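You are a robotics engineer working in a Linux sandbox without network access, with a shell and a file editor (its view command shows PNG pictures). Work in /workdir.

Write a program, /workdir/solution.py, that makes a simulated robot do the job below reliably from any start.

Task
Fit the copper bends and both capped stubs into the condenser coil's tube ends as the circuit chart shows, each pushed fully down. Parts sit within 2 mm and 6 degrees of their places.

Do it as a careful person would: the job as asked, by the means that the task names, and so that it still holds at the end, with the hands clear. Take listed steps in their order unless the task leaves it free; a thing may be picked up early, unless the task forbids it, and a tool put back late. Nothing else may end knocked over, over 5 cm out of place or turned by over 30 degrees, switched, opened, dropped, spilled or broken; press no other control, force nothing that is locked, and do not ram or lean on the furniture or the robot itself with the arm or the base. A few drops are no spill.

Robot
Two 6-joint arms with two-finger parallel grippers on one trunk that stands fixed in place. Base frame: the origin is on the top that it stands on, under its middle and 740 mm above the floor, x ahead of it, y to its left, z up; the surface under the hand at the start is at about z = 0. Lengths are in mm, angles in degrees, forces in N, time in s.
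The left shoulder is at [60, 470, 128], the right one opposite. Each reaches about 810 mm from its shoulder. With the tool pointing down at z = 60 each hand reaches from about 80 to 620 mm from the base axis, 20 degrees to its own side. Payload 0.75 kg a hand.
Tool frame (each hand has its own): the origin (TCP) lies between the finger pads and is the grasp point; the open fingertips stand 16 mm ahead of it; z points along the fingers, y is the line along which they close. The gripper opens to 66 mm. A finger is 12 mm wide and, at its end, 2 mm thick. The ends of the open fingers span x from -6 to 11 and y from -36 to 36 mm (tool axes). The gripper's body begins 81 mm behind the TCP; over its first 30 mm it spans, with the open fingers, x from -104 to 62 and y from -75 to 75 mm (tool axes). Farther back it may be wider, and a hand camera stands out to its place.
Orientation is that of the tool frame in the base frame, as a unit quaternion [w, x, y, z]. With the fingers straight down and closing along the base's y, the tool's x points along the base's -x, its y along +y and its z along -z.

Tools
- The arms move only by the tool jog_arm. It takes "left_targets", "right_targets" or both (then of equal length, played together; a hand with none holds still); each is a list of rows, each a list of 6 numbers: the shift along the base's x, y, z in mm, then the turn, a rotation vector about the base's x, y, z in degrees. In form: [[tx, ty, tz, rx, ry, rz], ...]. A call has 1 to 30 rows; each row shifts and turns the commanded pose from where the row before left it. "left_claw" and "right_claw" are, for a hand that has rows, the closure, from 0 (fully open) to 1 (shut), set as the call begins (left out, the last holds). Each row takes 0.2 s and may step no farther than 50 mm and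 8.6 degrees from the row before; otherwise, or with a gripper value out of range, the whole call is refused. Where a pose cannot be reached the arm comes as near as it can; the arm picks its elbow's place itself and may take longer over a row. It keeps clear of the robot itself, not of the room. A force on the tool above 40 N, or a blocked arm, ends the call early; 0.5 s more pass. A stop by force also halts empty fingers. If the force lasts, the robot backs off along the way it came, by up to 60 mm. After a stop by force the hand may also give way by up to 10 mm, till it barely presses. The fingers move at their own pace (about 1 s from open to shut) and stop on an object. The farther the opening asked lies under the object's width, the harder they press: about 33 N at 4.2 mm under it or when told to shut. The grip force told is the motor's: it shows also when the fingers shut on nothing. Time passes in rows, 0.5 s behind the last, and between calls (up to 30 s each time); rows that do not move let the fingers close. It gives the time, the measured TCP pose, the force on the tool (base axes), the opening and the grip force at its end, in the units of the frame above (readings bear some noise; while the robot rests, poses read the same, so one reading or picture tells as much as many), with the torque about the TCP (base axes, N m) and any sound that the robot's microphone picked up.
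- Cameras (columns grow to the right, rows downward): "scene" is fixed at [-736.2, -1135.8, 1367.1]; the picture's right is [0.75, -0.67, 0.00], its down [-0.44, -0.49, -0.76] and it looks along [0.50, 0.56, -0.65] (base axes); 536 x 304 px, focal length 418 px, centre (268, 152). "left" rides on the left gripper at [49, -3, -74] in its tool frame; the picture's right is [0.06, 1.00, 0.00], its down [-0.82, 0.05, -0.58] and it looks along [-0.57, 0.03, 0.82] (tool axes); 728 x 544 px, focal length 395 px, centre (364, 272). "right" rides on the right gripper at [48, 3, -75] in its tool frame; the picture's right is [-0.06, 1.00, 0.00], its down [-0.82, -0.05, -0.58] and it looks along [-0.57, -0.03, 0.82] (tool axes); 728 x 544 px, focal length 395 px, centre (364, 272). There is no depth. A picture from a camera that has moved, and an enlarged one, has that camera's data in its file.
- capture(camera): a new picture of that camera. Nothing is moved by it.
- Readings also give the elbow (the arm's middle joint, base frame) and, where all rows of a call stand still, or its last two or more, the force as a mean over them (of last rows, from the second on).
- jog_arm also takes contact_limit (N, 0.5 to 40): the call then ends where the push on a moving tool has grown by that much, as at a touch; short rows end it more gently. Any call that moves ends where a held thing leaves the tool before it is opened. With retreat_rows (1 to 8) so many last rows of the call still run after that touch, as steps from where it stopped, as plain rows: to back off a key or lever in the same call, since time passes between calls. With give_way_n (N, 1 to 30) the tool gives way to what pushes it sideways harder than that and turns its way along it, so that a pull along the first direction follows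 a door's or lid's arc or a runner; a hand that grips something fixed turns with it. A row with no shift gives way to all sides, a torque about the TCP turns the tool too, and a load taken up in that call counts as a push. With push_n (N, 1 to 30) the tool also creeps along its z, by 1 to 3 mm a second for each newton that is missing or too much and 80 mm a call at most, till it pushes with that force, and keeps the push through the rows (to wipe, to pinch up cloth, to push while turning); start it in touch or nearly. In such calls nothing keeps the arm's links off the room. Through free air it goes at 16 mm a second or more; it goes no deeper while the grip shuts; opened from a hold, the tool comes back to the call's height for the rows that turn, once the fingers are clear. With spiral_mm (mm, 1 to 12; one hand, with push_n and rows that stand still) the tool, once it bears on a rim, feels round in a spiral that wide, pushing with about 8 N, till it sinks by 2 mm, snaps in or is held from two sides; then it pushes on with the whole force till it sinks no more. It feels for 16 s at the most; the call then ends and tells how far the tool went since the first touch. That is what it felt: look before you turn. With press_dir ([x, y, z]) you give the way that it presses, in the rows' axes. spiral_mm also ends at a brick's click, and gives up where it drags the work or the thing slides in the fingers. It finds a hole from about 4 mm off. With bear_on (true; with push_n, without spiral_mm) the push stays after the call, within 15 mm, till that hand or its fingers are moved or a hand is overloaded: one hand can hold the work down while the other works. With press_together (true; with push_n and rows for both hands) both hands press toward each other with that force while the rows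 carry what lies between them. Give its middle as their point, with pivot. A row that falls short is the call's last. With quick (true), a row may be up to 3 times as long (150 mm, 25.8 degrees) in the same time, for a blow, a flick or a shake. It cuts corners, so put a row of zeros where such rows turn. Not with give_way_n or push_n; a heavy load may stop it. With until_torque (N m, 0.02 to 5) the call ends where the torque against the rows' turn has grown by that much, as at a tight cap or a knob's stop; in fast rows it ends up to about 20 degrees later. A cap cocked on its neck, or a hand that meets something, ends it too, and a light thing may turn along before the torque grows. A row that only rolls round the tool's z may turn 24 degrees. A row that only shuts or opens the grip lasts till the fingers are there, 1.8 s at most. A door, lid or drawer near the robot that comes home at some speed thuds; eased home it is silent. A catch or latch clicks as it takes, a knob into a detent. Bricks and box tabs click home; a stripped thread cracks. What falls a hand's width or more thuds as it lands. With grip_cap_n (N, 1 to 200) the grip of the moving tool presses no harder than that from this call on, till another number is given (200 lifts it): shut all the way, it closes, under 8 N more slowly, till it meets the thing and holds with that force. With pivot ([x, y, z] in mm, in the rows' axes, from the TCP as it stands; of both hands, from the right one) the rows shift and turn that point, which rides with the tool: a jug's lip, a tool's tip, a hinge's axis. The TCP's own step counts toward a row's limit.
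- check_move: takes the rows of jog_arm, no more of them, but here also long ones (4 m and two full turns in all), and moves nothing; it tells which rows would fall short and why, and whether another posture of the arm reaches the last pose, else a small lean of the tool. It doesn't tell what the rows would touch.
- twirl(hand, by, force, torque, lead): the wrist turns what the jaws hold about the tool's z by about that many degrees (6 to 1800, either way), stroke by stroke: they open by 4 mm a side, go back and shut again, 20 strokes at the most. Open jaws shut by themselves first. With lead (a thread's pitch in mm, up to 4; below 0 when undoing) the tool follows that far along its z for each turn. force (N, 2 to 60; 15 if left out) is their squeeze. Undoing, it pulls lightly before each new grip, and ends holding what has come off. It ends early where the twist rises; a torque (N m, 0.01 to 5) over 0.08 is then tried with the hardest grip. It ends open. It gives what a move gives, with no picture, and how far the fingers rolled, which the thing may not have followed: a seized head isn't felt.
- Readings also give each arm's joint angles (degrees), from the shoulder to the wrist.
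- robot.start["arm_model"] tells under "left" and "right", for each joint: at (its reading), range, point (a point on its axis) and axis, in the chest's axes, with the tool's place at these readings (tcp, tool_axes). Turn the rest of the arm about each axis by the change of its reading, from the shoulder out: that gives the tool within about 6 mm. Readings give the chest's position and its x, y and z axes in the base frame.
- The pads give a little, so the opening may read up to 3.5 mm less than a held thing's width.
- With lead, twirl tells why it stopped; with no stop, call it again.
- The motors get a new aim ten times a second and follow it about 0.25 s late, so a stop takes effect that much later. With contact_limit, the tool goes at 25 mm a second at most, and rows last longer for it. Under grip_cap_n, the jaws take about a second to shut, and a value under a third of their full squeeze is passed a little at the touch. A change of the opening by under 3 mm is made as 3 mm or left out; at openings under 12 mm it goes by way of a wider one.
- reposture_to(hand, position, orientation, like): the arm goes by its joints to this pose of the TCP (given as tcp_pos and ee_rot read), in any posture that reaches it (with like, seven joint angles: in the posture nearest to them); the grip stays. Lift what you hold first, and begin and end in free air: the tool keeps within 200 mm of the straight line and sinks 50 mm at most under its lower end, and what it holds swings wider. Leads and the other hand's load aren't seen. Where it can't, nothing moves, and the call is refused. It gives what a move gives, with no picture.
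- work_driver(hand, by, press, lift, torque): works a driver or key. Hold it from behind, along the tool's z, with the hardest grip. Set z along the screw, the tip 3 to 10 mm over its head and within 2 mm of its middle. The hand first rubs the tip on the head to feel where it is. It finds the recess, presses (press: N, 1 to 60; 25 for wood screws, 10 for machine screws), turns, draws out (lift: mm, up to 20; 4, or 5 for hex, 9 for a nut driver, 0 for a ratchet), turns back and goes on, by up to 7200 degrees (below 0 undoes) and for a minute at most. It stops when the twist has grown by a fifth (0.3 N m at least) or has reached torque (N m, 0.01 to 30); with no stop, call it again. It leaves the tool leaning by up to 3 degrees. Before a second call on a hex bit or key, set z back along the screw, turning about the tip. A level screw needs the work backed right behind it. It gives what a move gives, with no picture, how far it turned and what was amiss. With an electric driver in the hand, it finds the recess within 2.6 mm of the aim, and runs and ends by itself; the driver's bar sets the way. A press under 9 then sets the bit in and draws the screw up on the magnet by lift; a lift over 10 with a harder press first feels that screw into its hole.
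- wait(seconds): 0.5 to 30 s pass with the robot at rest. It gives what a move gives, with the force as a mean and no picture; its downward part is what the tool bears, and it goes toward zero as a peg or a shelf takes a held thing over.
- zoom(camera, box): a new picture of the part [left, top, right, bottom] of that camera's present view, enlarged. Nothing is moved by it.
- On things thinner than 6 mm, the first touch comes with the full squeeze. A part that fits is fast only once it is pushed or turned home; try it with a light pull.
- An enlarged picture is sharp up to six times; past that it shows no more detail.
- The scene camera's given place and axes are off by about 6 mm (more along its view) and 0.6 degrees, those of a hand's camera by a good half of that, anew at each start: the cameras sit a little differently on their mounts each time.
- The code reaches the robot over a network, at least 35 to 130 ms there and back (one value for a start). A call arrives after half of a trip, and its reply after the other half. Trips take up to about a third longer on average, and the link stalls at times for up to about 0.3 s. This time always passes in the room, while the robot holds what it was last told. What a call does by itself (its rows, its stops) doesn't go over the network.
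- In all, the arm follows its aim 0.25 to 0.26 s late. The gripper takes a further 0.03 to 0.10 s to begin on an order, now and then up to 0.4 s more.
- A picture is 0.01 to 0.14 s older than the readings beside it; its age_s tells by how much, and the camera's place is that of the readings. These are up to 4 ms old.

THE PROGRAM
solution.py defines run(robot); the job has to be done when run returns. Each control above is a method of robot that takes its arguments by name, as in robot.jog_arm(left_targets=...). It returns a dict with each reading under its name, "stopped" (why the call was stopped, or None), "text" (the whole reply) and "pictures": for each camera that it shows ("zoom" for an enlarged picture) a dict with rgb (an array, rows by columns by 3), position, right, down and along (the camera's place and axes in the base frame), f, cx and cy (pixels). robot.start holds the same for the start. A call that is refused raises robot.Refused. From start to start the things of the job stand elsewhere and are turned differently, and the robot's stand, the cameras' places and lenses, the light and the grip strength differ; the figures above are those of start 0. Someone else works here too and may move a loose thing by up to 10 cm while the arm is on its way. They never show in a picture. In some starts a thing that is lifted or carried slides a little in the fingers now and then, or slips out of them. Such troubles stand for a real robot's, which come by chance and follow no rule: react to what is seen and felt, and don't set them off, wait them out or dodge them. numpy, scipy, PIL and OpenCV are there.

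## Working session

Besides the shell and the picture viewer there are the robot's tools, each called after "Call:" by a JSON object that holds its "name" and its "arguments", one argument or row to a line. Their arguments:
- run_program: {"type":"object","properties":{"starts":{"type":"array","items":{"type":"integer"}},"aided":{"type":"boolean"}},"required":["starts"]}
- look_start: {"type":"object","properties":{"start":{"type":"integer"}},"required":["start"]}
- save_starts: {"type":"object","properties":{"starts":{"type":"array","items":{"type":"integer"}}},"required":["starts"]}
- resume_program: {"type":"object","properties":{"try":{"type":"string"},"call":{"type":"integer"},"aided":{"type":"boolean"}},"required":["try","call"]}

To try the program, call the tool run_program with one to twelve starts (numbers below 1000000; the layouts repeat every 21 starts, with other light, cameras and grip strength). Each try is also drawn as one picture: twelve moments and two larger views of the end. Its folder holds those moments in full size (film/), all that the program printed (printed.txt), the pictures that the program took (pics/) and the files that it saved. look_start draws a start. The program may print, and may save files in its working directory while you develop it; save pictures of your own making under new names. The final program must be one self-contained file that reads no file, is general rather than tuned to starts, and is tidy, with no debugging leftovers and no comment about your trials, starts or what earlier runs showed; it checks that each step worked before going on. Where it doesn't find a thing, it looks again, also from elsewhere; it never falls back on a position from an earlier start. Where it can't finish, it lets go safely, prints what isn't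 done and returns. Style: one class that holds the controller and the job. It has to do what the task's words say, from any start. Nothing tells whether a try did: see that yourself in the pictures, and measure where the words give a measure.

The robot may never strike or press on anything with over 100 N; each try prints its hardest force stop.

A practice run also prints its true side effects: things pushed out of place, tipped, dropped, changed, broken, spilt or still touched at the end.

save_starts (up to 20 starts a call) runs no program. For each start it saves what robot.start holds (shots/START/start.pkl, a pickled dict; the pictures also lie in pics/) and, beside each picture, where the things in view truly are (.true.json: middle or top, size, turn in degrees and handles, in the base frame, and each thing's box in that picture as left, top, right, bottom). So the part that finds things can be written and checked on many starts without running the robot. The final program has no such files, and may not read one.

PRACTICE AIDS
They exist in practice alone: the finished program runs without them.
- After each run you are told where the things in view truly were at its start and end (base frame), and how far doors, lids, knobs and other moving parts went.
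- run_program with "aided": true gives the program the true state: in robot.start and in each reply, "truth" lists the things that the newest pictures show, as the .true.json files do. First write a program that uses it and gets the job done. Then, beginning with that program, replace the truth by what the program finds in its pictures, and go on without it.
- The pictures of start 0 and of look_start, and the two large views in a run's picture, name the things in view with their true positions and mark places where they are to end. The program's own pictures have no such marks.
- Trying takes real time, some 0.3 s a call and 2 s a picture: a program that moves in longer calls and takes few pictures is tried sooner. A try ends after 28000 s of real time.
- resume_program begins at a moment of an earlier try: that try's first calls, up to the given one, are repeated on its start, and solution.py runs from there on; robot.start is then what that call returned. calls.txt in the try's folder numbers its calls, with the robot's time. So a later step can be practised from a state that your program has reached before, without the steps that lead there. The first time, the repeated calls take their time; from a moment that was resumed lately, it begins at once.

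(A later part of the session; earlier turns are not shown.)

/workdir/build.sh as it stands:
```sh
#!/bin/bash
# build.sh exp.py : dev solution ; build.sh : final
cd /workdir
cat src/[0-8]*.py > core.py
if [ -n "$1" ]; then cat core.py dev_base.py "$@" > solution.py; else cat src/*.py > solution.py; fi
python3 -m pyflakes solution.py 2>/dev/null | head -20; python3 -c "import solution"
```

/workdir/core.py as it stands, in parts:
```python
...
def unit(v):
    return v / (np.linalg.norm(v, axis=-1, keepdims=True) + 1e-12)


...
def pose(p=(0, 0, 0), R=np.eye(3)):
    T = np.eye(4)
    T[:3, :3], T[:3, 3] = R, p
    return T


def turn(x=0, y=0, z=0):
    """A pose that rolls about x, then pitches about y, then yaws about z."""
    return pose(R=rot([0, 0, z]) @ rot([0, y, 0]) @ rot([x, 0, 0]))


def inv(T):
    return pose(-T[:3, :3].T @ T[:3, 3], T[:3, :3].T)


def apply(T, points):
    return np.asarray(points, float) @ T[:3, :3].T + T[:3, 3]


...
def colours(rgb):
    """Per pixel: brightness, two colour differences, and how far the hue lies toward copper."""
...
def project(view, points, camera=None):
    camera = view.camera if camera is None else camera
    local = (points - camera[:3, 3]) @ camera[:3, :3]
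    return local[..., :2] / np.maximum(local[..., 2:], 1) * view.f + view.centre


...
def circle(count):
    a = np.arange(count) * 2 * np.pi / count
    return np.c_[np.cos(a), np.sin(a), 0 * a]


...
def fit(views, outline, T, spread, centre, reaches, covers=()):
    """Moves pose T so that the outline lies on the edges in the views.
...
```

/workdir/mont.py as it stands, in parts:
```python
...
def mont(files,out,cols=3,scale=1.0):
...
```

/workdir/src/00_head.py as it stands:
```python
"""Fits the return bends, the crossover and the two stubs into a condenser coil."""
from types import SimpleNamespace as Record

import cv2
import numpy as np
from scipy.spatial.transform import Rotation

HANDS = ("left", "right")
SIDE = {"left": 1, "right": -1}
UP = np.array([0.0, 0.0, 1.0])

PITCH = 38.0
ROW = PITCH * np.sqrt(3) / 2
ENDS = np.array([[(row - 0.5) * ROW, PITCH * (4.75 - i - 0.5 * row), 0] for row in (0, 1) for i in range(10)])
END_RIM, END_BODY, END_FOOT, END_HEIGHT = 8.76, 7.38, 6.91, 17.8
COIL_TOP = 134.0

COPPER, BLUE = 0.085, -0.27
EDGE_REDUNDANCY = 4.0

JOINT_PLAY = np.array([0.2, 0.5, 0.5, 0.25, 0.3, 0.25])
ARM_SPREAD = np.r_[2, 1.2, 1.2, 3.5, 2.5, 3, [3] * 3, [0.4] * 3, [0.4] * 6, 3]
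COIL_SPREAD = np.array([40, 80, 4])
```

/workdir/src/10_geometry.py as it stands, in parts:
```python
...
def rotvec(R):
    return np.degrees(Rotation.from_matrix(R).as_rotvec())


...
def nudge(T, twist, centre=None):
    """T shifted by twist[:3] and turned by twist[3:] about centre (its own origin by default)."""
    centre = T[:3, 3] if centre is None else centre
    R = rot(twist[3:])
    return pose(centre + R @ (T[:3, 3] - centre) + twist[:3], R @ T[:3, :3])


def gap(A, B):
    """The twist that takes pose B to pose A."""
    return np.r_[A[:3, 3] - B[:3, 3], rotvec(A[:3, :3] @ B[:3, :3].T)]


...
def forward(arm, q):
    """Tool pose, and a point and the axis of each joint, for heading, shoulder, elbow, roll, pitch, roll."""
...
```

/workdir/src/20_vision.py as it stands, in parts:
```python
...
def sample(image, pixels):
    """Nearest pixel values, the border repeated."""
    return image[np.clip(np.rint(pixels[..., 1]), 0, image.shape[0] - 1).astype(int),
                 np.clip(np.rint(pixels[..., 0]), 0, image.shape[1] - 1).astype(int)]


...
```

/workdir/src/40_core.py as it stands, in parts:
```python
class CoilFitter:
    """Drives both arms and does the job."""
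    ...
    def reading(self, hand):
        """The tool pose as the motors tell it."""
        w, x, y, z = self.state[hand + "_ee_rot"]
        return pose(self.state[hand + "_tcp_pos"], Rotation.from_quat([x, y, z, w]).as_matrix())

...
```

View /workdir/tmp/m1.png

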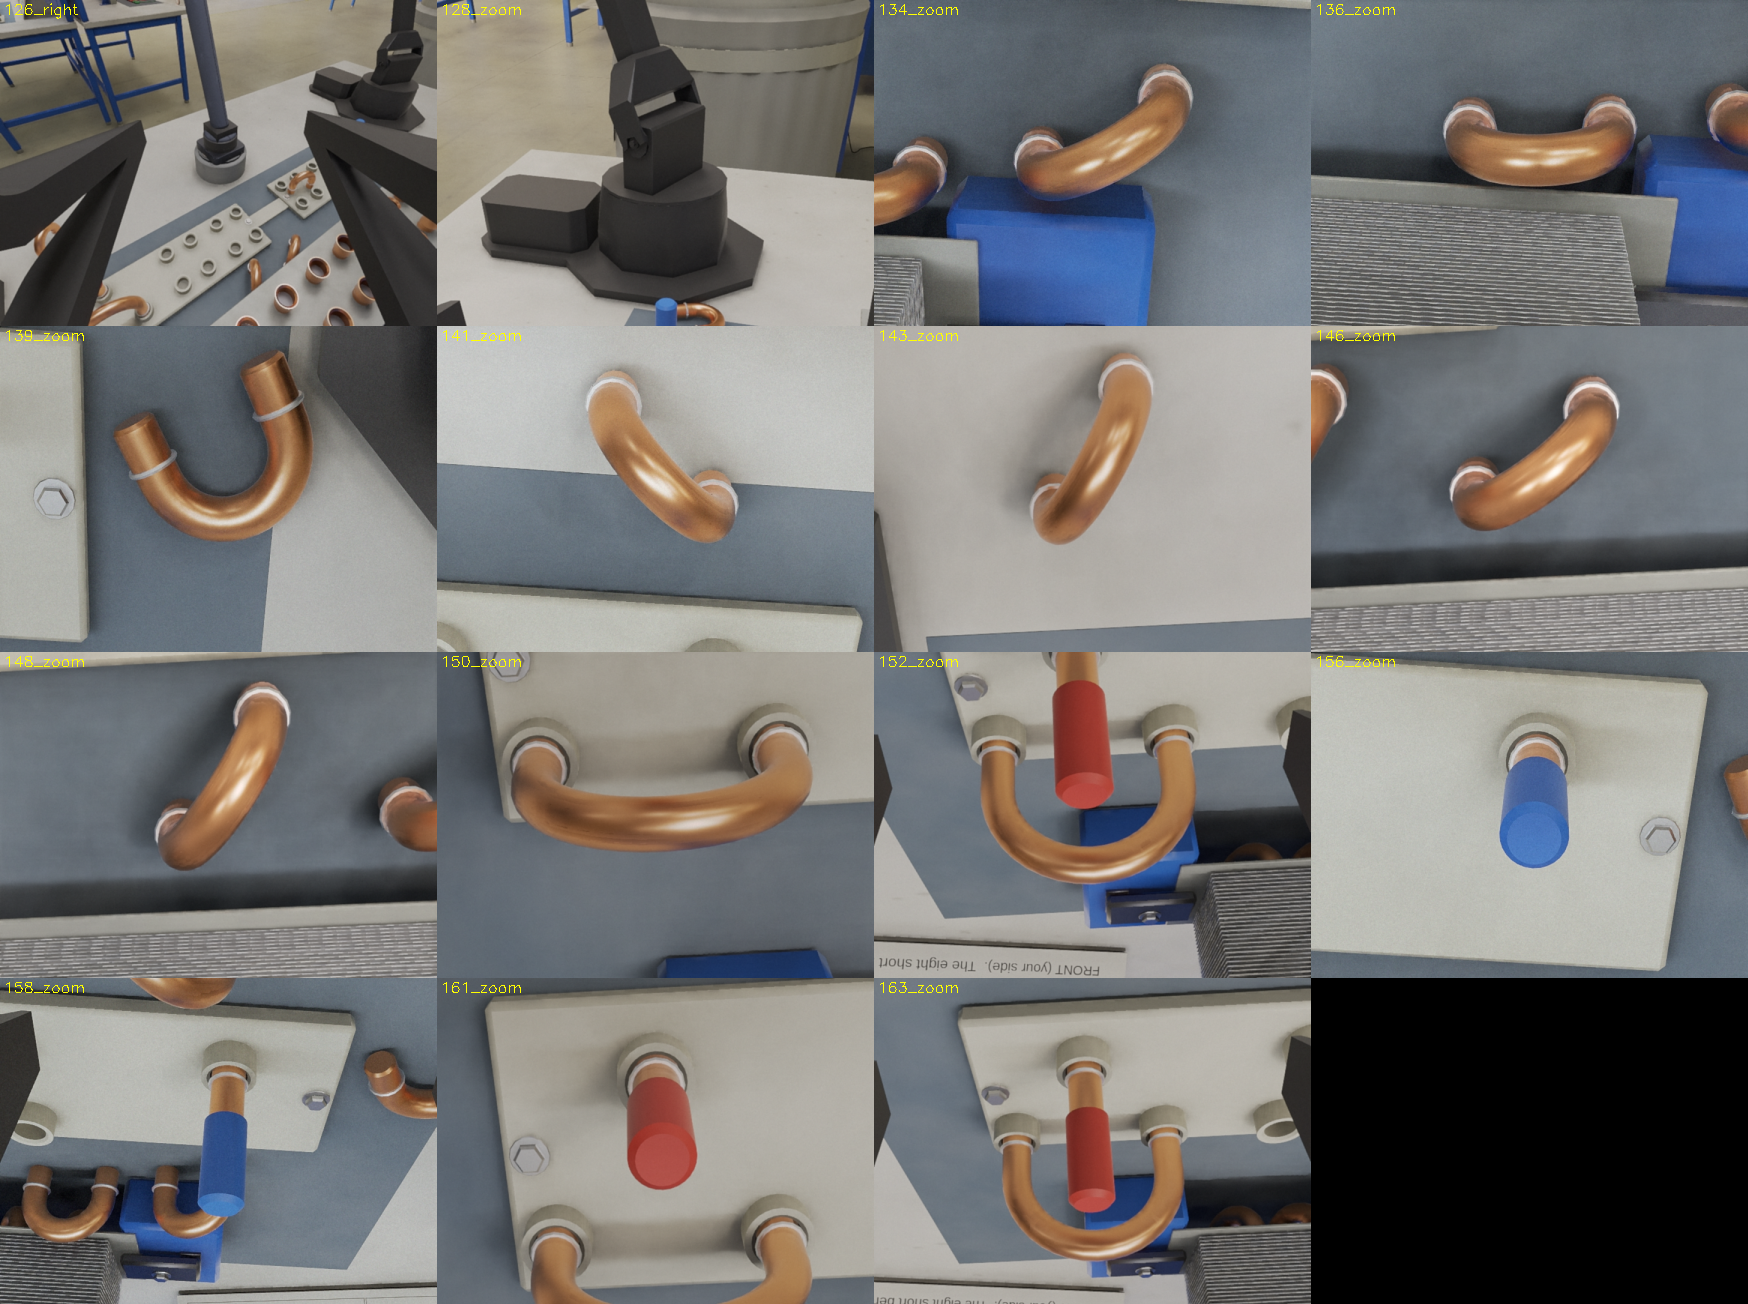

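```bash
cd /workdir && cat > ld.py <<'E'
import pickle, glob, os, cv2, numpy as np
from core import *
from mont import mont
np.set_printoptions(precision=2, suppress=True, linewidth=200)
def load(run, only=None):
    d=pickle.load(open(f'runs/{run}/dev.pkl','rb'))
    fs=sorted(f for f in glob.glob(f'runs/{run}/pics/*.png') if not os.path.basename(f).startswith('000'))
    fs.sort(key=lambda f:int(os.path.basename(f).split('_')[0]))
    fs=fs[-len(d['views']):] if len(fs)>len(d['views']) else fs
    vs=[]
    for k,(v,f) in enumerate(zip(d['views'],fs)):
        v=Record(**v); v.file=f; v.id=int(os.path.basename(f).split('_')[0])
        if only is None or k in only:
            v.rgb=cv2.imread(f)[...,::-1].copy(); v.colours=colours(v.rgb)
            v.free=np.unpackbits(v.free)[:v.rgb.shape[0]*v.rgb.shape[1]].reshape(v.rgb.shape[:2]).astype(bool)
        vs.append(v)
    return vs, Record(**d['me'])
def draw(v, pts, col=(0,255,0), im=None, k=1, r=1):
    im=cv2.resize(v.rgb[...,::-1],None,fx=k,fy=k,interpolation=cv2.INTER_CUBIC) if im is None else im
    for p in (project(v,pts) if pts.shape[1]==3 else pts):
        p=(p+.5)*k-.5
        if abs(p).max()<1e4: cv2.circle(im,(int(p[0]*16),int(p[1]*16)),int(r*16),col,-1,cv2.LINE_AA,4)
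    return im
def rect(v,T,ext,k=10):
    """picture warped onto the xz-plane of T"""
    x,z=np.meshgrid(np.arange(ext[0],ext[1],1/k),np.arange(ext[3],ext[2],-1/k))
    p=project(v,apply(T,np.stack([x,0*x,z],-1))).astype(np.float32)
    im=cv2.remap(v.rgb[...,::-1].copy(),p[...,0],p[...,1],cv2.INTER_CUBIC)
    for a in range(int(np.ceil(ext[0]/10))*10,ext[1],10): cv2.line(im,(int((a-ext[0])*k),0),(int((a-ext[0])*k),im.shape[0]),(0,255,255),1)
    for a in range(int(np.ceil(ext[2]/10))*10,ext[3],10): cv2.line(im,(0,int((ext[3]-a)*k)),(im.shape[1],int((ext[3]-a)*k)),(0,255,255),1)
    return im
E
cat > src/25_parts.py <<'E'
# ---------------------------------------------------------------- the parts

def u_tube(name, span, height, seat):
    """A U-shaped tube. Its frame: the origin between the tips, x along the span, z toward the apex."""
    radius = span / 2
    leg = height - TUBE - radius
    a = np.linspace(0, np.pi, int(np.pi * radius / 1.5))
    z = np.arange(CHAMFER, leg, 1.5)
    rising = np.c_[0 * z + radius, 0 * z, z]
    line = np.r_[rising, np.c_[radius * np.cos(a), 0 * a, leg + radius * np.sin(a)], rising[::-1] * [-1, 1, 1]]
    return Record(name=name, span=span, height=height, seat=seat, line=line, radii=np.full(len(line), TUBE),
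                  tips=np.array([[radius, 0, 0], [-radius, 0, 0]]), blue=np.zeros(len(line), bool))


def stub(name, blue):
    """A straight tube with a plastic cap. Its frame: the origin at the tip, z toward the cap."""
    z = np.arange(CHAMFER, STUB_HEIGHT - CHAMFER + 0.1, 1.0)
    return Record(name=name, span=0, height=STUB_HEIGHT, seat=SEAT, line=np.c_[0 * z, 0 * z, z],
                  radii=np.where(z < CAP_START, TUBE, CAP), tips=np.zeros((1, 3)), blue=(z >= CAP_START) & blue)


def part_outline(eye, part):
    """Points, normals, tangents and weights of a part's outline in its own frame, and which of them are blue."""
    line, radii = part.line, part.radii[:, None]
    tangents = unit(np.gradient(line, axis=0))
    to_eye = eye - line
    to_eye -= (to_eye * tangents).sum(1, keepdims=True) * tangents
    lean = np.minimum(radii / np.linalg.norm(to_eye, axis=1, keepdims=True), 1)
    across = np.cross(tangents, unit(to_eye)) * np.sqrt(1 - lean ** 2)
    normals = np.r_[unit(to_eye) * lean + across, unit(to_eye) * lean - across]
    index, tangents = np.tile(np.arange(len(line)), 2), np.r_[tangents, tangents]
    ring = circle(24)
    for end in [0, len(line) - 1] + list(np.flatnonzero(np.diff(part.radii)) + 1):
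        normals, tangents = np.r_[normals, ring], np.r_[tangents, np.cross(ring, UP)]
        index = np.r_[index, [end] * len(ring)]
    points = line[index] + radii[index] * normals
    rays = unit(points - eye)
    axes = unit(np.gradient(line, axis=0))
    reach = ((line - eye) * axes).sum(1) / np.where(abs(rays @ axes.T) < 1e-3, 1e-3, rays @ axes.T)
    through = np.linalg.norm(eye + rays[:, None] * reach[..., None] - line, axis=2) < part.radii - 0.15
    keep = ~through.any(1) & (abs(line[index, 2] - RING_HEIGHT) > 2)
    return points[keep], normals[keep], tangents[keep], np.ones(keep.sum()), part.blue[index][keep]


BEND = u_tube("short bend", PITCH, 43.0, SEAT)
CROSSOVER = u_tube("crossover", 2 * ROW, 66.0, SEAT)
RED_STUB, BLUE_STUB = stub("red stub", False), stub("blue stub", True)


E
python3 - <<'E'
import re
s=open('/workdir/src/00_head.py').read()
s=s.replace("COIL_TOP = 134.0\n","COIL_TOP = 134.0\nTUBE, CHAMFER, RING_HEIGHT, SEAT = 6.35, 1.0, 11.0, 10.0\nSTUB_HEIGHT, CAP, CAP_START = 64.0, 7.9, 32.0\n")
open('/workdir/src/00_head.py','w').write(s)
E
./build.sh e3.py; cat > t1.py <<'E'
from ld import *
vs,me=load('008_start1'); V={v.id:v for v in vs}; tr=me.start_truth
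ims=[]
def up(t,part): return pose(np.array(t['centre'])*[1,1,0]+[0,0,t['foot_top_z'][0]])@turn(z=t['yaw'])
for ids,t,part in (([139],tr[2],BEND),([134],tr[0],BEND),([141],tr[3],BEND),([143],tr[4],BEND),([146],tr[5],BEND),([148],tr[7],BEND),([150,152,163],tr[8],CROSSOVER),([156,158],tr[9],BLUE_STUB),([161,163],tr[10],RED_STUB)):
    Ts=[up(t,part)] if t['tilt']<5 else [pose(t['centre'])@turn(z=t['yaw']+a,x=90)@pose([0,0,-21.5]) for a in (0,180)]
    for i in ids:
        best=None
        for T in Ts:
            r=fit([V[i]],lambda e:part_outline(e,part),T,[5,5,10,1,1,5],T[:3,3],(5,4,3,2,1,.6))
            if r and (best is None or r.count>best.count): best=r
        r=best
        print(i,r.moved,r.count,round(r.share,2))
        P=part_outline(apply(inv(r.pose),V[i].camera[:3,3]),part)[0]
        im=draw(V[i],apply(r.pose,P)); ims.append(im)
        if i in(139,152,158,163): cv2.imwrite(f'tmp/r{i}{part.name[0]}.png',rect(V[i],r.pose,(-45,45,-5,72) if part.span else (-15,15,-5,72),8))
mont(ims,'tmp/m1.png',4,.6)
E
python3 t1.py; cd tmp; python3 - <<'E'
import cv2,numpy as np
cv2.imwrite('m2.png',np.hstack([cv2.imread(f) for f in ['r139s.png','r152c.png','r158b.png','r163r.png']]))
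E
```

```text
139 [ 1.1   6.26 -2.54 -0.18  0.23 -3.14] 36 0.25
134 [-5.51  1.92 -3.3   0.08 -0.05 -0.47] 62 0.64
141 [-4.28  2.01 -4.99  0.21  0.07 -0.63] 83 0.78
143 [-5.44 -0.81 -5.57 -0.35  0.12 -0.41] 84 0.77
146 [-5.18  1.14 -4.67 -0.18  0.04  0.14] 85 0.8
148 [-5.29  0.55 -4.97 -0.23 -0.03 -0.36] 80 0.74
150 [-6.76  1.33 -3.27 -0.24 -0.08 -0.34] 74 0.39
152 [-4.75 -1.82 -3.56  0.05 -0.12 -0.34] 170 0.76
163 [-3.86 -2.19 -4.08 -0.03 -0.36 -0.58] 159 0.73
156 [-3.63  1.78  2.98  0.2   0.31 -0.  ] 40 0.32
158 [-0.28  2.75  0.65  0.67  0.02 -0.01] 50 0.37
161 [-5.1   0.65  3.49 -0.39  0.3  -0.01] 71 0.56
163 [-1.06 -2.01  0.38 -0.77 -0.47  0.01] 86 0.59
```

View /workdir/tmp/m2.png

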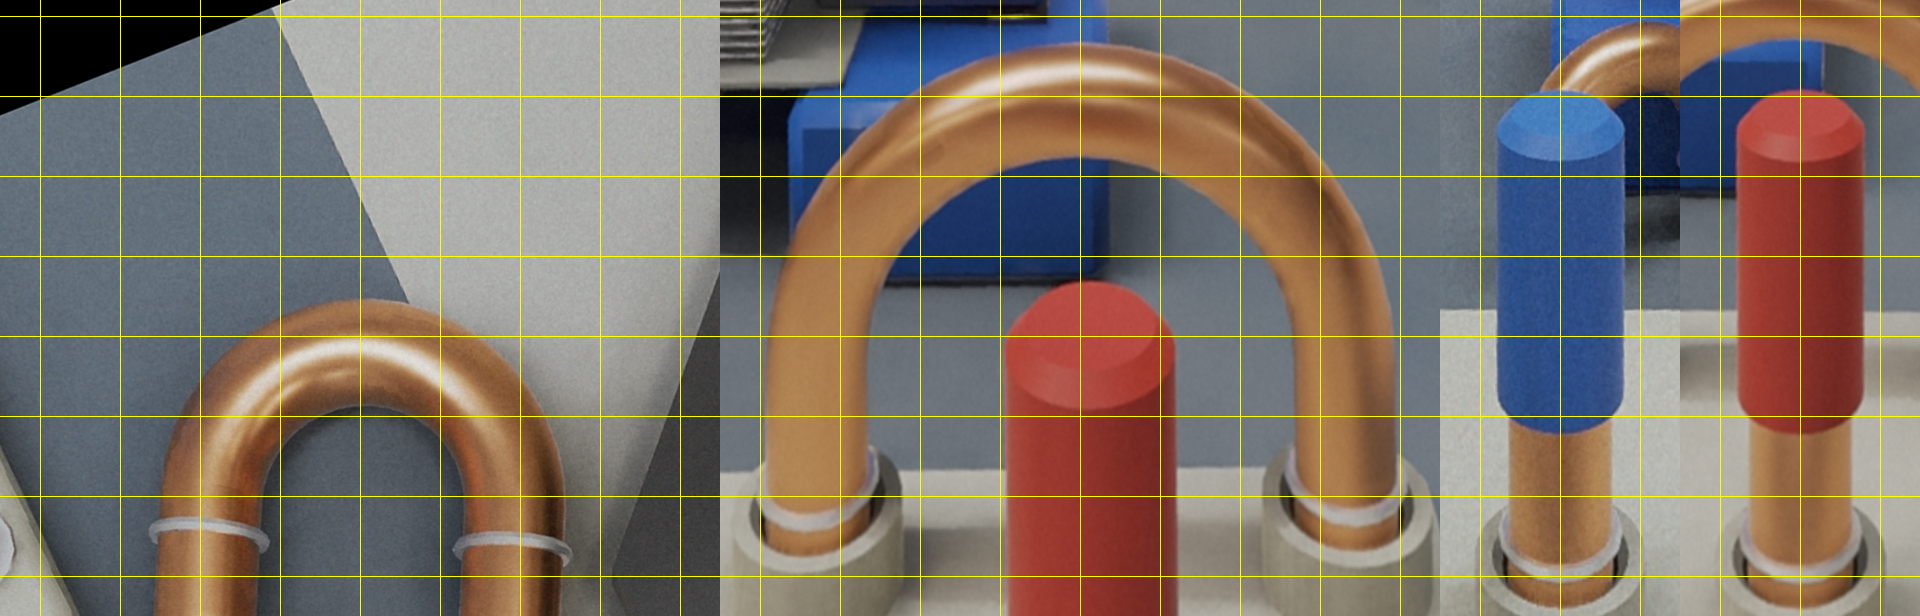

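```bash
cd /workdir && cat > t2.py <<'E'
from ld import *
ims=[]
class R: pass
for s in (0,1,2,3):
    st=pickle.load(open(f'shots/{s}/start.pkl','rb')); r=R(); r.start=st; me=CoilFitter(r)
    for h in HANDS:
        p=st['pictures'][h]; v=Record(rgb=p['rgb'],f=p['f'],centre=np.array([p['cx'],p['cy']])-.5,camera=me.mount[h])
        print(s,h,me.mount[h][:3,3],rotvec(me.mount[h][:3,:3]),p['f'],st[h+'_width'])
        if h=='left':
            P=np.array([[x,y,16.] for x in(-6,6) for y in(-33,33)])
            im=draw(v,P,k=3,r=3)
            ims+= [im[130*3:280*3,130*3:280*3],im[130*3:280*3,450*3:600*3]]
mont(ims,'tmp/m1.png',4,1)
E
python3 t2.py
```

```text
0 left [ 49.07  -2.42 -73.06] [-27.94 -26.45  83.62] 394.6 66.0
0 right [ 48.25   2.99 -75.25] [-26.77 -28.51  90.26] 394.6 66.0
1 left [ 48.53  -2.81 -73.76] [-28.04 -26.48  83.67] 394.6 65.9
1 right [ 48.05   2.34 -74.85] [-26.87 -28.57  90.24] 394.6 65.9
2 left [ 47.88  -2.74 -74.16] [-28.14 -26.43  83.52] 394.6 65.9
2 right [ 48.4    3.1  -74.54] [-26.91 -28.43  90.12] 394.6 65.9
3 left [ 47.12  -2.99 -73.56] [-28.09 -26.47  83.59] 394.6 65.9
3 right [ 47.64   3.24 -74.95] [-26.9  -28.47  90.23] 394.6 65.9
```

View /workdir/tmp/m1.png

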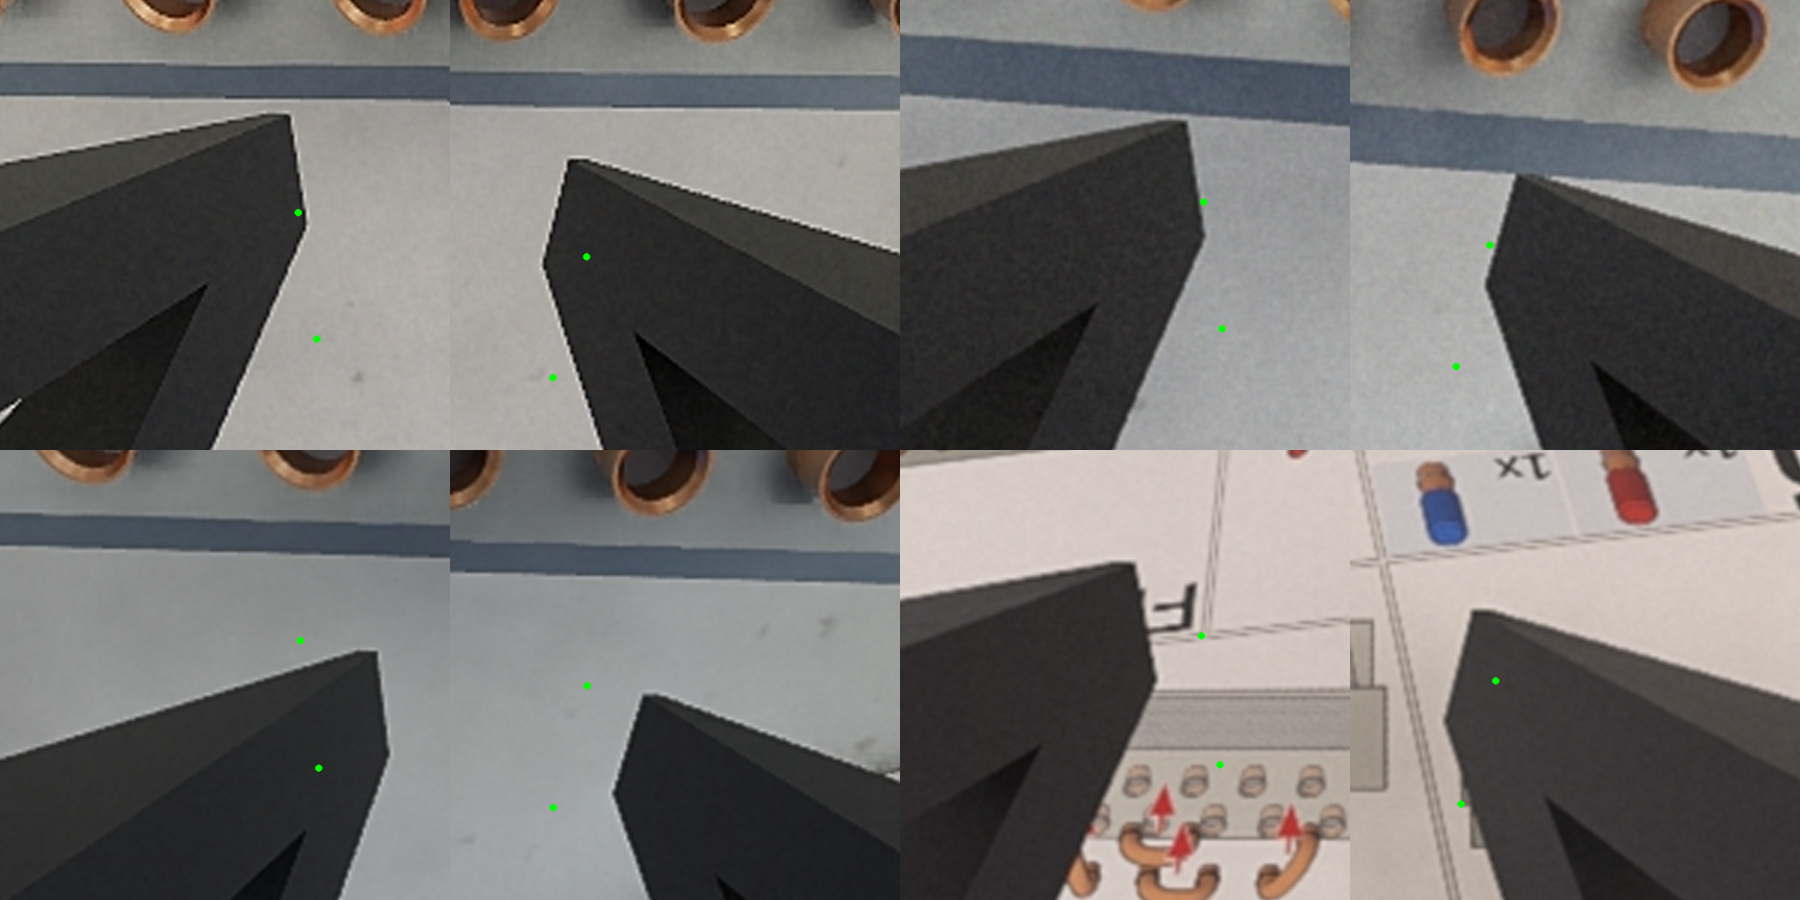

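```bash
cd /workdir && cat > t3.py <<'E'
from ld import *
from scipy.optimize import least_squares
class R: pass
def model(g):
    a,b,s,so,th=g; P=[];N=[];Tn=[]
    for y in(-1,1):
        for p0,p1,n,c in (([b,33,16],[a,33,16],[0,-1,1],8),([b,33,16],[b-.38*25,33+s*25,-9],[-1,-1,0],14),([a,33+th,16],[a+.38*25,33+th+so*25,-9],[1,0,.4],14)):
            p0=np.array(p0)*[1,y,1];p1=np.array(p1)*[1,y,1]
            for t in np.linspace(.12,.88,c): P.append(p0+t*(p1-p0));N.append(np.array(n)*[1,y,1]);Tn.append(unit(p1-p0))
    return np.array(P),np.array(N,float),np.array(Tn)
def normals(v,P,N,Tn,cam):
    px=project(v,P,cam); al=unit(project(v,P+.1*Tn,cam)-px); o=np.c_[-al[:,1],al[:,0]]
    o*=np.sign(((project(v,P+.1*N,cam)-px)*o).sum(1))[:,None]; return px,o
g=np.array([5.5,-5.,.08,.35,2]); V=[]
for s in range(23):
    st=pickle.load(open(f'shots/{s}/start.pkl','rb')); r=R(); r.start=st; me=CoilFitter(r)
    for h in HANDS:
        p=st['pictures'][h]; v=Record(rgb=p['rgb'],f=p['f'],centre=np.array([p['cx'],p['cy']])-.5,camera=me.mount[h],s=s,h=h)
        v.grey=colours(v.rgb)[...,0]; P,N,Tn=model(g); px,o=normals(v,P,N,Tn,v.camera)
        D=np.stack(np.meshgrid(*[np.arange(-12,12.1,1)]*3),-1).reshape(-1,3)
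        q=project(v,P-D[:,None]); sc=np.clip(sample(v.grey,q+3*o)-sample(v.grey,q-3*o),-20,40)*(sample(v.grey,q-3*o)<95)
        v.d=D[sc.mean(1).argmax()].astype(float); v.sc=sc.mean(1).max(); v.r=np.zeros(3); V.append(v)
for it in range(4):
    P,N,Tn=model(g)
    for v in V:
        px,o=normals(v,P,N,Tn,nudge(v.camera,np.r_[v.d,v.r])); st=np.arange(-5,5.01,.25)
        at=(px[:,None]+st[:,None]*o[:,None]).astype(np.float32); pr=cv2.remap(v.grey,at[...,0],at[...,1],cv2.INTER_CUBIC)
        gr=pr[:,4:]-pr[:,:-4]; k=gr.argmax(1); v.e=px+st[2:-2][k][:,None]*o; v.o=o; v.w=gr.max(1)>10
    def res(x):
        P=model(x[:5])[0]; X=x[5:].reshape(-1,6)
        out=[((v.e-project(v,P,nudge(v.camera,d)))*v.o).sum(1)*v.w/.5 for v,d in zip(V,X)]
        return np.concatenate(out+[(X/[4,4,4,.35,.35,.35]).ravel(),[(x[4]-2)/.2]])
    x=least_squares(res,np.r_[g,np.concatenate([np.r_[v.d,v.r] for v in V])],loss='soft_l1',max_nfev=8).x
    g=x[:5]; X=x[5:].reshape(-1,6)
    for v,d in zip(V,X): v.d,v.r=d[:3],d[3:]
    print(g,X.mean(0),X.std(0),np.median(abs(res(x)[:72*46]))*.5)
for v in V:
    if v.s in(0,1,4,7): print(v.s,v.h,v.d,v.r,round(v.sc))
print(sorted(round(v.sc) for v in V))
E
time python3 t3.py; sed -n 1,60p cal4.py | head -50
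```

```text
[ 4.3  -5.72  0.11  0.24  1.93] [-3.37  0.08  0.13 -0.01 -0.22  0.03] [3.6  2.04 3.63 0.14 0.19 0.15] 0.16916841524365214
[ 3.04 -6.06  0.11 -0.17  5.25] [-3.31  0.07 -0.46 -0.   -0.53  0.03] [3.67 2.06 3.53 0.18 0.45 0.18] 0.1676672641859231
[ 2.39 -6.14  0.11 -0.12  6.15] [-3.29  0.08 -0.42 -0.01 -0.61  0.05] [3.54 2.04 3.6  0.17 0.46 0.16] 0.17279630318527395
[ 1.81 -6.33  0.12 -0.11  7.63] [-3.27  0.08 -0.3  -0.01 -0.76  0.04] [3.22 2.02 3.67 0.16 0.43 0.17] 0.1714821046254561
0 left [-6.86  1.12 -5.27] [-0.17 -1.01  0.04] 24
0 right [-7.35 -0.19  5.53] [ 0.21 -0.91 -0.13] 23
1 left [-7.98 -0.19  1.87] [ 0.08 -1.06 -0.34] 24
1 right [-4.73 -1.7   3.92] [ 0.06 -0.76  0.06] 24
4 left [-7.27  0.54 -2.78] [-0.22 -1.48  0.14] 25
4 right [-5.04  1.08  1.55] [ 0.33 -1.61  0.07] 23
7 left [-3.12 -0.28 -0.9 ] [-0.12 -1.24 -0.  ] 27
7 right [-0.54 -1.78 -3.53] [ 0.22 -0.35  0.12] 24
[22, 23, 23, 23, 23, 23, 23, 23, 24, 24, 24, 24, 24, 24, 24, 24, 24, 24, 24, 24, 24, 24, 24, 24, 24, 24, 24, 24, 24, 24, 25, 25, 25, 25, 25, 26, 26, 26, 26, 26, 26, 26, 26, 27, 27, 27]
from vis import *
import sys
from scipy.optimize import least_squares
from mont import *
runs=sys.argv[1:]
D=[]
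bad=['007_start4/pics/139','007_start7/pics/126','007_start0/pics/028','007_start0/pics/060','007_start7/pics/096']
for ri,run in enumerate(runs):
    for r in pickle.load(open(run+'/rec.pkl','rb')):
        if r['res']['frac']<.5 or any(b in r['file'] for b in bad): continue
        h=r['h']; st=r['st']; p,R=np.array(st[h+'_tcp_pos']),q2R(st[h+'_ee_rot']); q,P,A=ik(h,p,R); c0=r['c0']; c=r['res']['cam']
        coms=[(1,.79,P[1]+(P[2]-P[1])*.68),(2,.32,P[2]+(P[3]-P[2])*.35),(3,.41,P[2]+(P[3]-P[2])*.84),(4,.115,P[3]+R[:,2]*46),(5,.6,P[3]+R[:,2]*110-R[:,0]*8)]
        tau=np.array([sum(m*9.81e-3*np.cross(x-P[j],[0,0,-1])@A[j] for l,m,x in coms if l>=j) for j in range(6)])
        D.append(dict(ri=ri,a=ri*2+(h=='right'),P=P,A=A,R=R,c0=c0,c=c,tau=tau,q=q,W=np.linalg.cholesky(np.linalg.inv(np.linalg.inv(r['res']['A'])*4+np.diag([.2]*3+[.04]*3)**2)).T,O=r['C'].mean(0)))
na=2*len(runs); S=lambda k:np.array([d[k] for d in D]); P,A,R,tau,q,W,O,a,ri=[S(k) for k in 'P A R tau q W O a ri'.split()]
c0=np.array([d['c0'].c for d in D]); R0=np.array([d['c0'].R for d in D]); cm=np.array([d['c'].c for d in D]); Rm=np.array([d['c'].R for d in D])
mv=lambda M,v:np.einsum('nij,nj->ni',M,v)
def run_fit(name,feat,sx,shared=False):
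    F=feat; ne=F.shape[2]
    pri=np.r_[np.tile([2.5]*6+[2.5]*3+[.4]*3,na),[20,20],np.tile([5,5,2],len(runs)),np.tile(sx,1 if shared else na)]
    def res(x,raw=False):
        X=x[:12*na].reshape(na,12)[a]; g=x[12*na:12*na+2]; co=x[12*na+2:12*na+2+3*len(runs)].reshape(-1,3)[ri]; E=x[12*na+2+3*len(runs):].reshape(-1,ne)[a*0 if shared else a]
        dq=X[:,:6]+mv(F,E); c=c0+mv(R,X[:,6:9]); Rc=rv2R(mv(R,X[:,9:]))@R0
        for j in range(5,-1,-1):
            Q=rv2R(A[:,j]*dq[:,j:j+1]); c=P[:,j]+mv(Q,c-P[:,j]); Rc=Q@Rc
        Q=rv2R(np.c_[0*co[:,:2],-co[:,2]]); c=O+mv(Q,c-O-np.c_[g[0]+co[:,0],co[:,1],g[1]+0*co[:,0]]); Rc=Q@Rc
        r=np.c_[cm-c,R2rv(Rm@Rc.transpose(0,2,1))]
        return r if raw else np.r_[mv(W,r).ravel(),x/pri]
    s=least_squares(res,np.zeros(len(pri)),loss='soft_l1',f_scale=2); x=s.x; r=res(x,True); np.set_printoptions(precision=2)
    print(name,'cost',round(s.cost),'rms',r.std(0),'mad',np.median(abs(r),0)*1.48,'coil',x[12*na:12*na+2+3*len(runs)])
    E=x[12*na+2+3*len(runs):].reshape(-1,ne)
    for k in range(na): print('   ',x[12*k:12*k+12],E[k] if not shared else E[0] if k==0 else '')
    return r
dg=lambda v:np.stack([np.diag(t) for t in v])
run_fit('none',dg(tau)[:,:,:1],[1e-3])
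run_fit('grav shared',dg(tau)[:,:,1:5],[.3,.5,3,3],True)
run_fit('grav',dg(tau)[:,:,1:5],[.1,.2,1,1])
run_fit('scale',dg(q/100),[1]*6)
real	0m38.040s
user	0m40.188s
sys	0m0.812s
```

```bash
cd /workdir && sed -i 's/g=np.array(\[5.5,-5.,.08,.35,2\])/g=np.array([8,-2.7,.11,.3,2])/; s/a+.38\*25,33+th+so\*25/a+(so+.05)*25,33+th+.4*25/' t3.py && cat >> t3.py <<'E'
ims=[]
for v in V[:4]:
    im=draw(v,project(v,model(g)[0],nudge(v.camera,np.r_[v.d,v.r])),k=3,r=2); ims+= [im[130*3:280*3,130*3:280*3],im[130*3:280*3,450*3:600*3]]
mont(ims,'tmp/m1.png',4,.8)
E
python3 t3.py; python3 cal4.py runs/007_start0 runs/007_start4 runs/007_start7 2>&1 | head -7
```

```text
[ 8.17 -2.6   0.13  0.24  2.03] [ 0.1   0.06  1.27  0.   -0.02  0.  ] [3.59 2.06 4.03 0.05 0.03 0.05] 0.8565393253900047
[ 8.52 -2.48  0.12  0.18  2.12] [ 0.09  0.06  1.26  0.01 -0.04  0.  ] [3.57 2.05 4.02 0.06 0.09 0.06] 0.7773363187731757
[ 8.24 -2.27  0.11  0.18  2.22] [ 0.09  0.06  1.07  0.01 -0.18  0.02] [3.54 2.06 3.95 0.12 0.23 0.15] 0.5814928595759283
[ 7.05 -3.02  0.12  0.15  2.06] [ 0.14  0.07 -0.04 -0.03 -0.86  0.06] [3.5  2.08 3.79 0.18 0.22 0.23] 0.35447346901309795
0 left [-4.09  1.11 -5.38] [-0.22 -0.67  0.06] 27
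0 right [-3.88 -0.05  5.52] [ 0.39 -1.   -0.16] 27
1 left [-4.89 -0.07  1.83] [ 0.14 -0.81 -0.31] 28
1 right [-0.96 -1.87  4.31] [-0.09 -1.13  0.07] 28
4 left [-4.8   0.83 -3.28] [-0.05 -0.85  0.18] 29
4 right [-2.9   0.93  2.01] [ 0.1  -0.97  0.03] 27
7 left [-0.13 -0.12 -1.06] [ 0.04 -0.98 -0.03] 30
7 right [ 3.31 -2.   -3.29] [ 0.07 -0.76  0.11] 27
[25, 25, 25, 25, 25, 26, 26, 26, 26, 27, 27, 27, 27, 27, 27, 27, 27, 27, 27, 27, 27, 27, 27, 27, 28, 28, 28, 28, 28, 28, 29, 29, 29, 29, 30, 30, 30, 30, 30, 30, 31, 31, 31, 31, 31, 33]
none cost 512 rms [0.78 0.54 0.7  0.13 0.2  0.05] mad [0.74 0.39 0.47 0.08 0.24 0.04] coil [-3.39 19.05 -1.46 -0.58 -1.01 -1.98 -0.77  0.08  3.35  1.39  0.17]
    [-1.03 -0.51  0.22  0.91 -2.02  3.21 -3.31  2.16 -4.18  0.05 -0.21  0.02] [0.]
    [-2.06 -0.2  -0.02  3.5   2.37 -1.4  -3.7  -0.2   4.62  0.13  0.02 -0.01] [0.]
    [-0.79  0.67 -0.56  1.89 -0.09 -1.05 -4.3  -0.37 -4.34 -0.33 -0.09  0.03] [0.]
    [ 2.    0.93 -0.79 -5.06 -0.29  0.62 -2.36  0.33 -0.94  0.15  0.08  0.02] [0.]
    [ 1.3  -0.5   0.09 -3.02 -0.57 -3.74  0.02  0.73 -0.6   0.03 -0.2  -0.07] [0.]
    [-0.87 -0.15 -0.05  2.79 -1.37 -0.71  4.42 -1.86 -3.88  0.26 -0.32  0.1 ] [0.]
```

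View /workdir/tmp/m1.png

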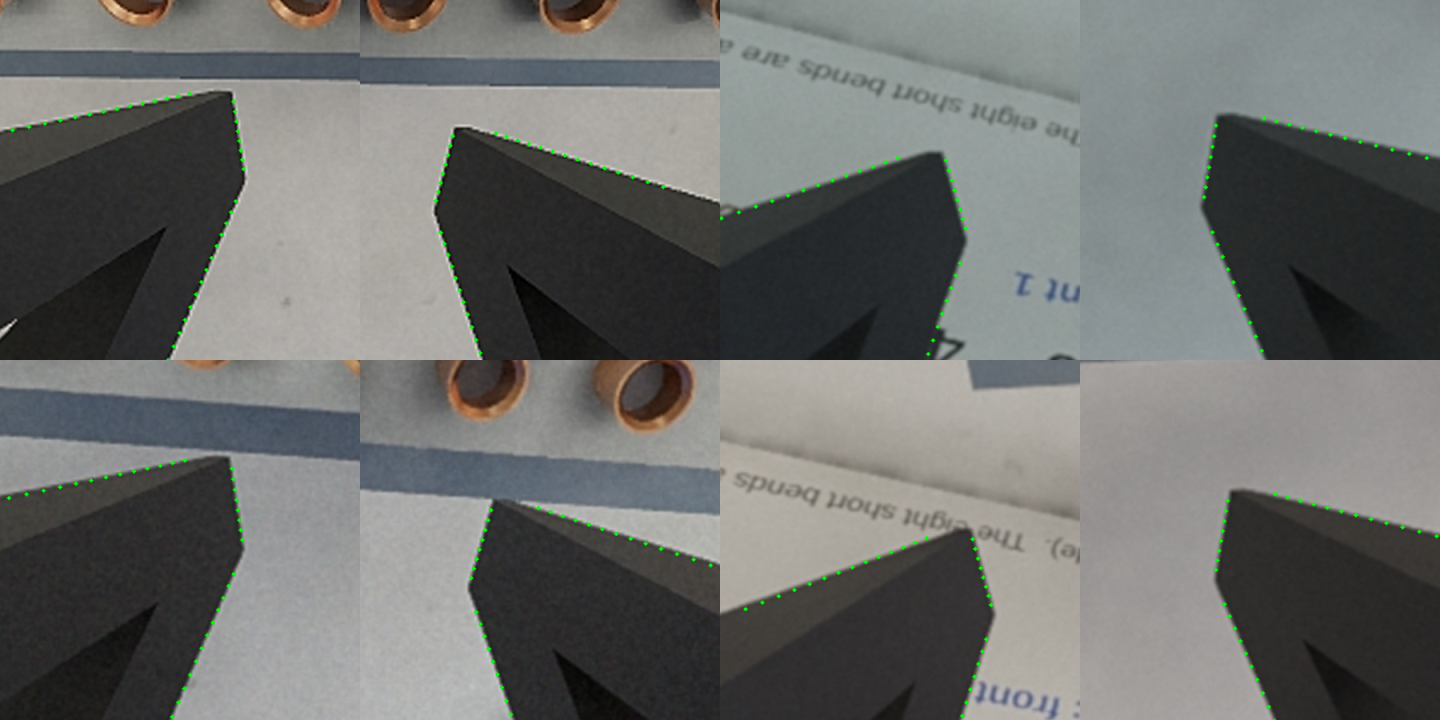

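```bash
cd /workdir && sed -i 's/(X\/\[4,4,4,.35,.35,.35\])/(X\/[4,4,4,.01,.01,.01])/; s/\[a+(so+.05)\*25,33+th+.4\*25,-9\]/[a+(so+.05)*15,33+th+.4*15,1]/; s/g=np.array(\[8,-2.7,.11,.3,2\])/g=np.array([7.8,-2.6,.115,.12,2])/; s/max_nfev=8/max_nfev=15/' t3.py && python3 t3.py | head -12; python3 - <<'E'
import sys; sys.path.insert(0,'/workdir')
from ld import *
import json
vs,me=load('008_start1',only=[])
class R: pass
for v in vs[:14]:
    r=R(); m=CoilFitter.__new__(CoilFitter); m.state=v.state; m.arm=me.arm
    print(v.id,gap(forward(me.arm[v.hand],v.q)[0],m.reading(v.hand)))
E
```

```text
[ 7.21 -2.42  0.11  0.16  2.74] [-0.53  0.05 -0.87 -0.   -0.    0.01] [3.45 2.05 3.72 0.   0.   0.06] 0.20746738341807436
[ 7.55 -1.9   0.11  0.16  3.4 ] [-0.03  0.06 -0.89 -0.    0.    0.02] [3.46 2.05 3.72 0.   0.   0.08] 0.20056093532419522
[ 7.59 -1.9   0.11  0.16  3.28] [-0.03  0.06 -0.89 -0.    0.    0.02] [3.46 2.05 3.72 0.   0.   0.07] 0.22891240097121324
[ 7.57 -1.9   0.11  0.16  3.33] [-0.03  0.06 -0.89 -0.    0.    0.02] [3.46 2.05 3.72 0.   0.   0.08] 0.23185453491150376
0 left [-4.01  1.36 -6.02] [-0.   -0.    0.01] 40
0 right [-4.21 -0.48  4.86] [ 0.01 -0.   -0.13] 39
1 left [-5.07 -0.15  1.11] [ 0.01 -0.   -0.23] 40
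1 right [-1.42 -1.86  3.32] [-0. -0.  0.] 40
4 left [-5.05  0.81 -3.89] [-0.01 -0.    0.1 ] 40
4 right [-2.92  0.49  0.21] [ 0.   -0.   -0.01] 36
7 left [-0.54 -0.08 -1.95] [-0.  0.  0.] 40
7 right [ 3.23 -2.27 -3.79] [ 0. -0. -0.] 40
5 [-0.05  0.06 -0.29  0.15 -0.05  0.02]
8 [-0.    0.22 -0.27  0.05 -0.03  0.  ]
10 [-0.52 -0.69 -0.24 -0.04 -0.13 -0.07]
13 [-1.21  0.03 -0.16  0.04  0.05  0.09]
17 [-0.6   0.4  -0.27 -0.04  0.02 -0.04]
20 [-0.5  -0.38 -0.37  0.02 -0.02 -0.03]
25 [ 0.02  0.32 -0.16  0.04 -0.06  0.01]
28 [-0.02 -0.37  0.16  0.05 -0.14 -0.11]
30 [-0.64 -0.33  0.14 -0.   -0.06 -0.03]
33 [ 0.05 -1.28  0.2  -0.06 -0.02  0.01]
37 [ 0.68 -0.53  0.18  0.1  -0.04  0.03]
40 [-0.05 -0.23  0.13  0.02 -0.   -0.03]
107 [ 0.7  -0.13  0.42  0.04 -0.03 -0.13]
108 [-0.53 -0.66 -0.34 -0.   -0.15 -0.04]
```

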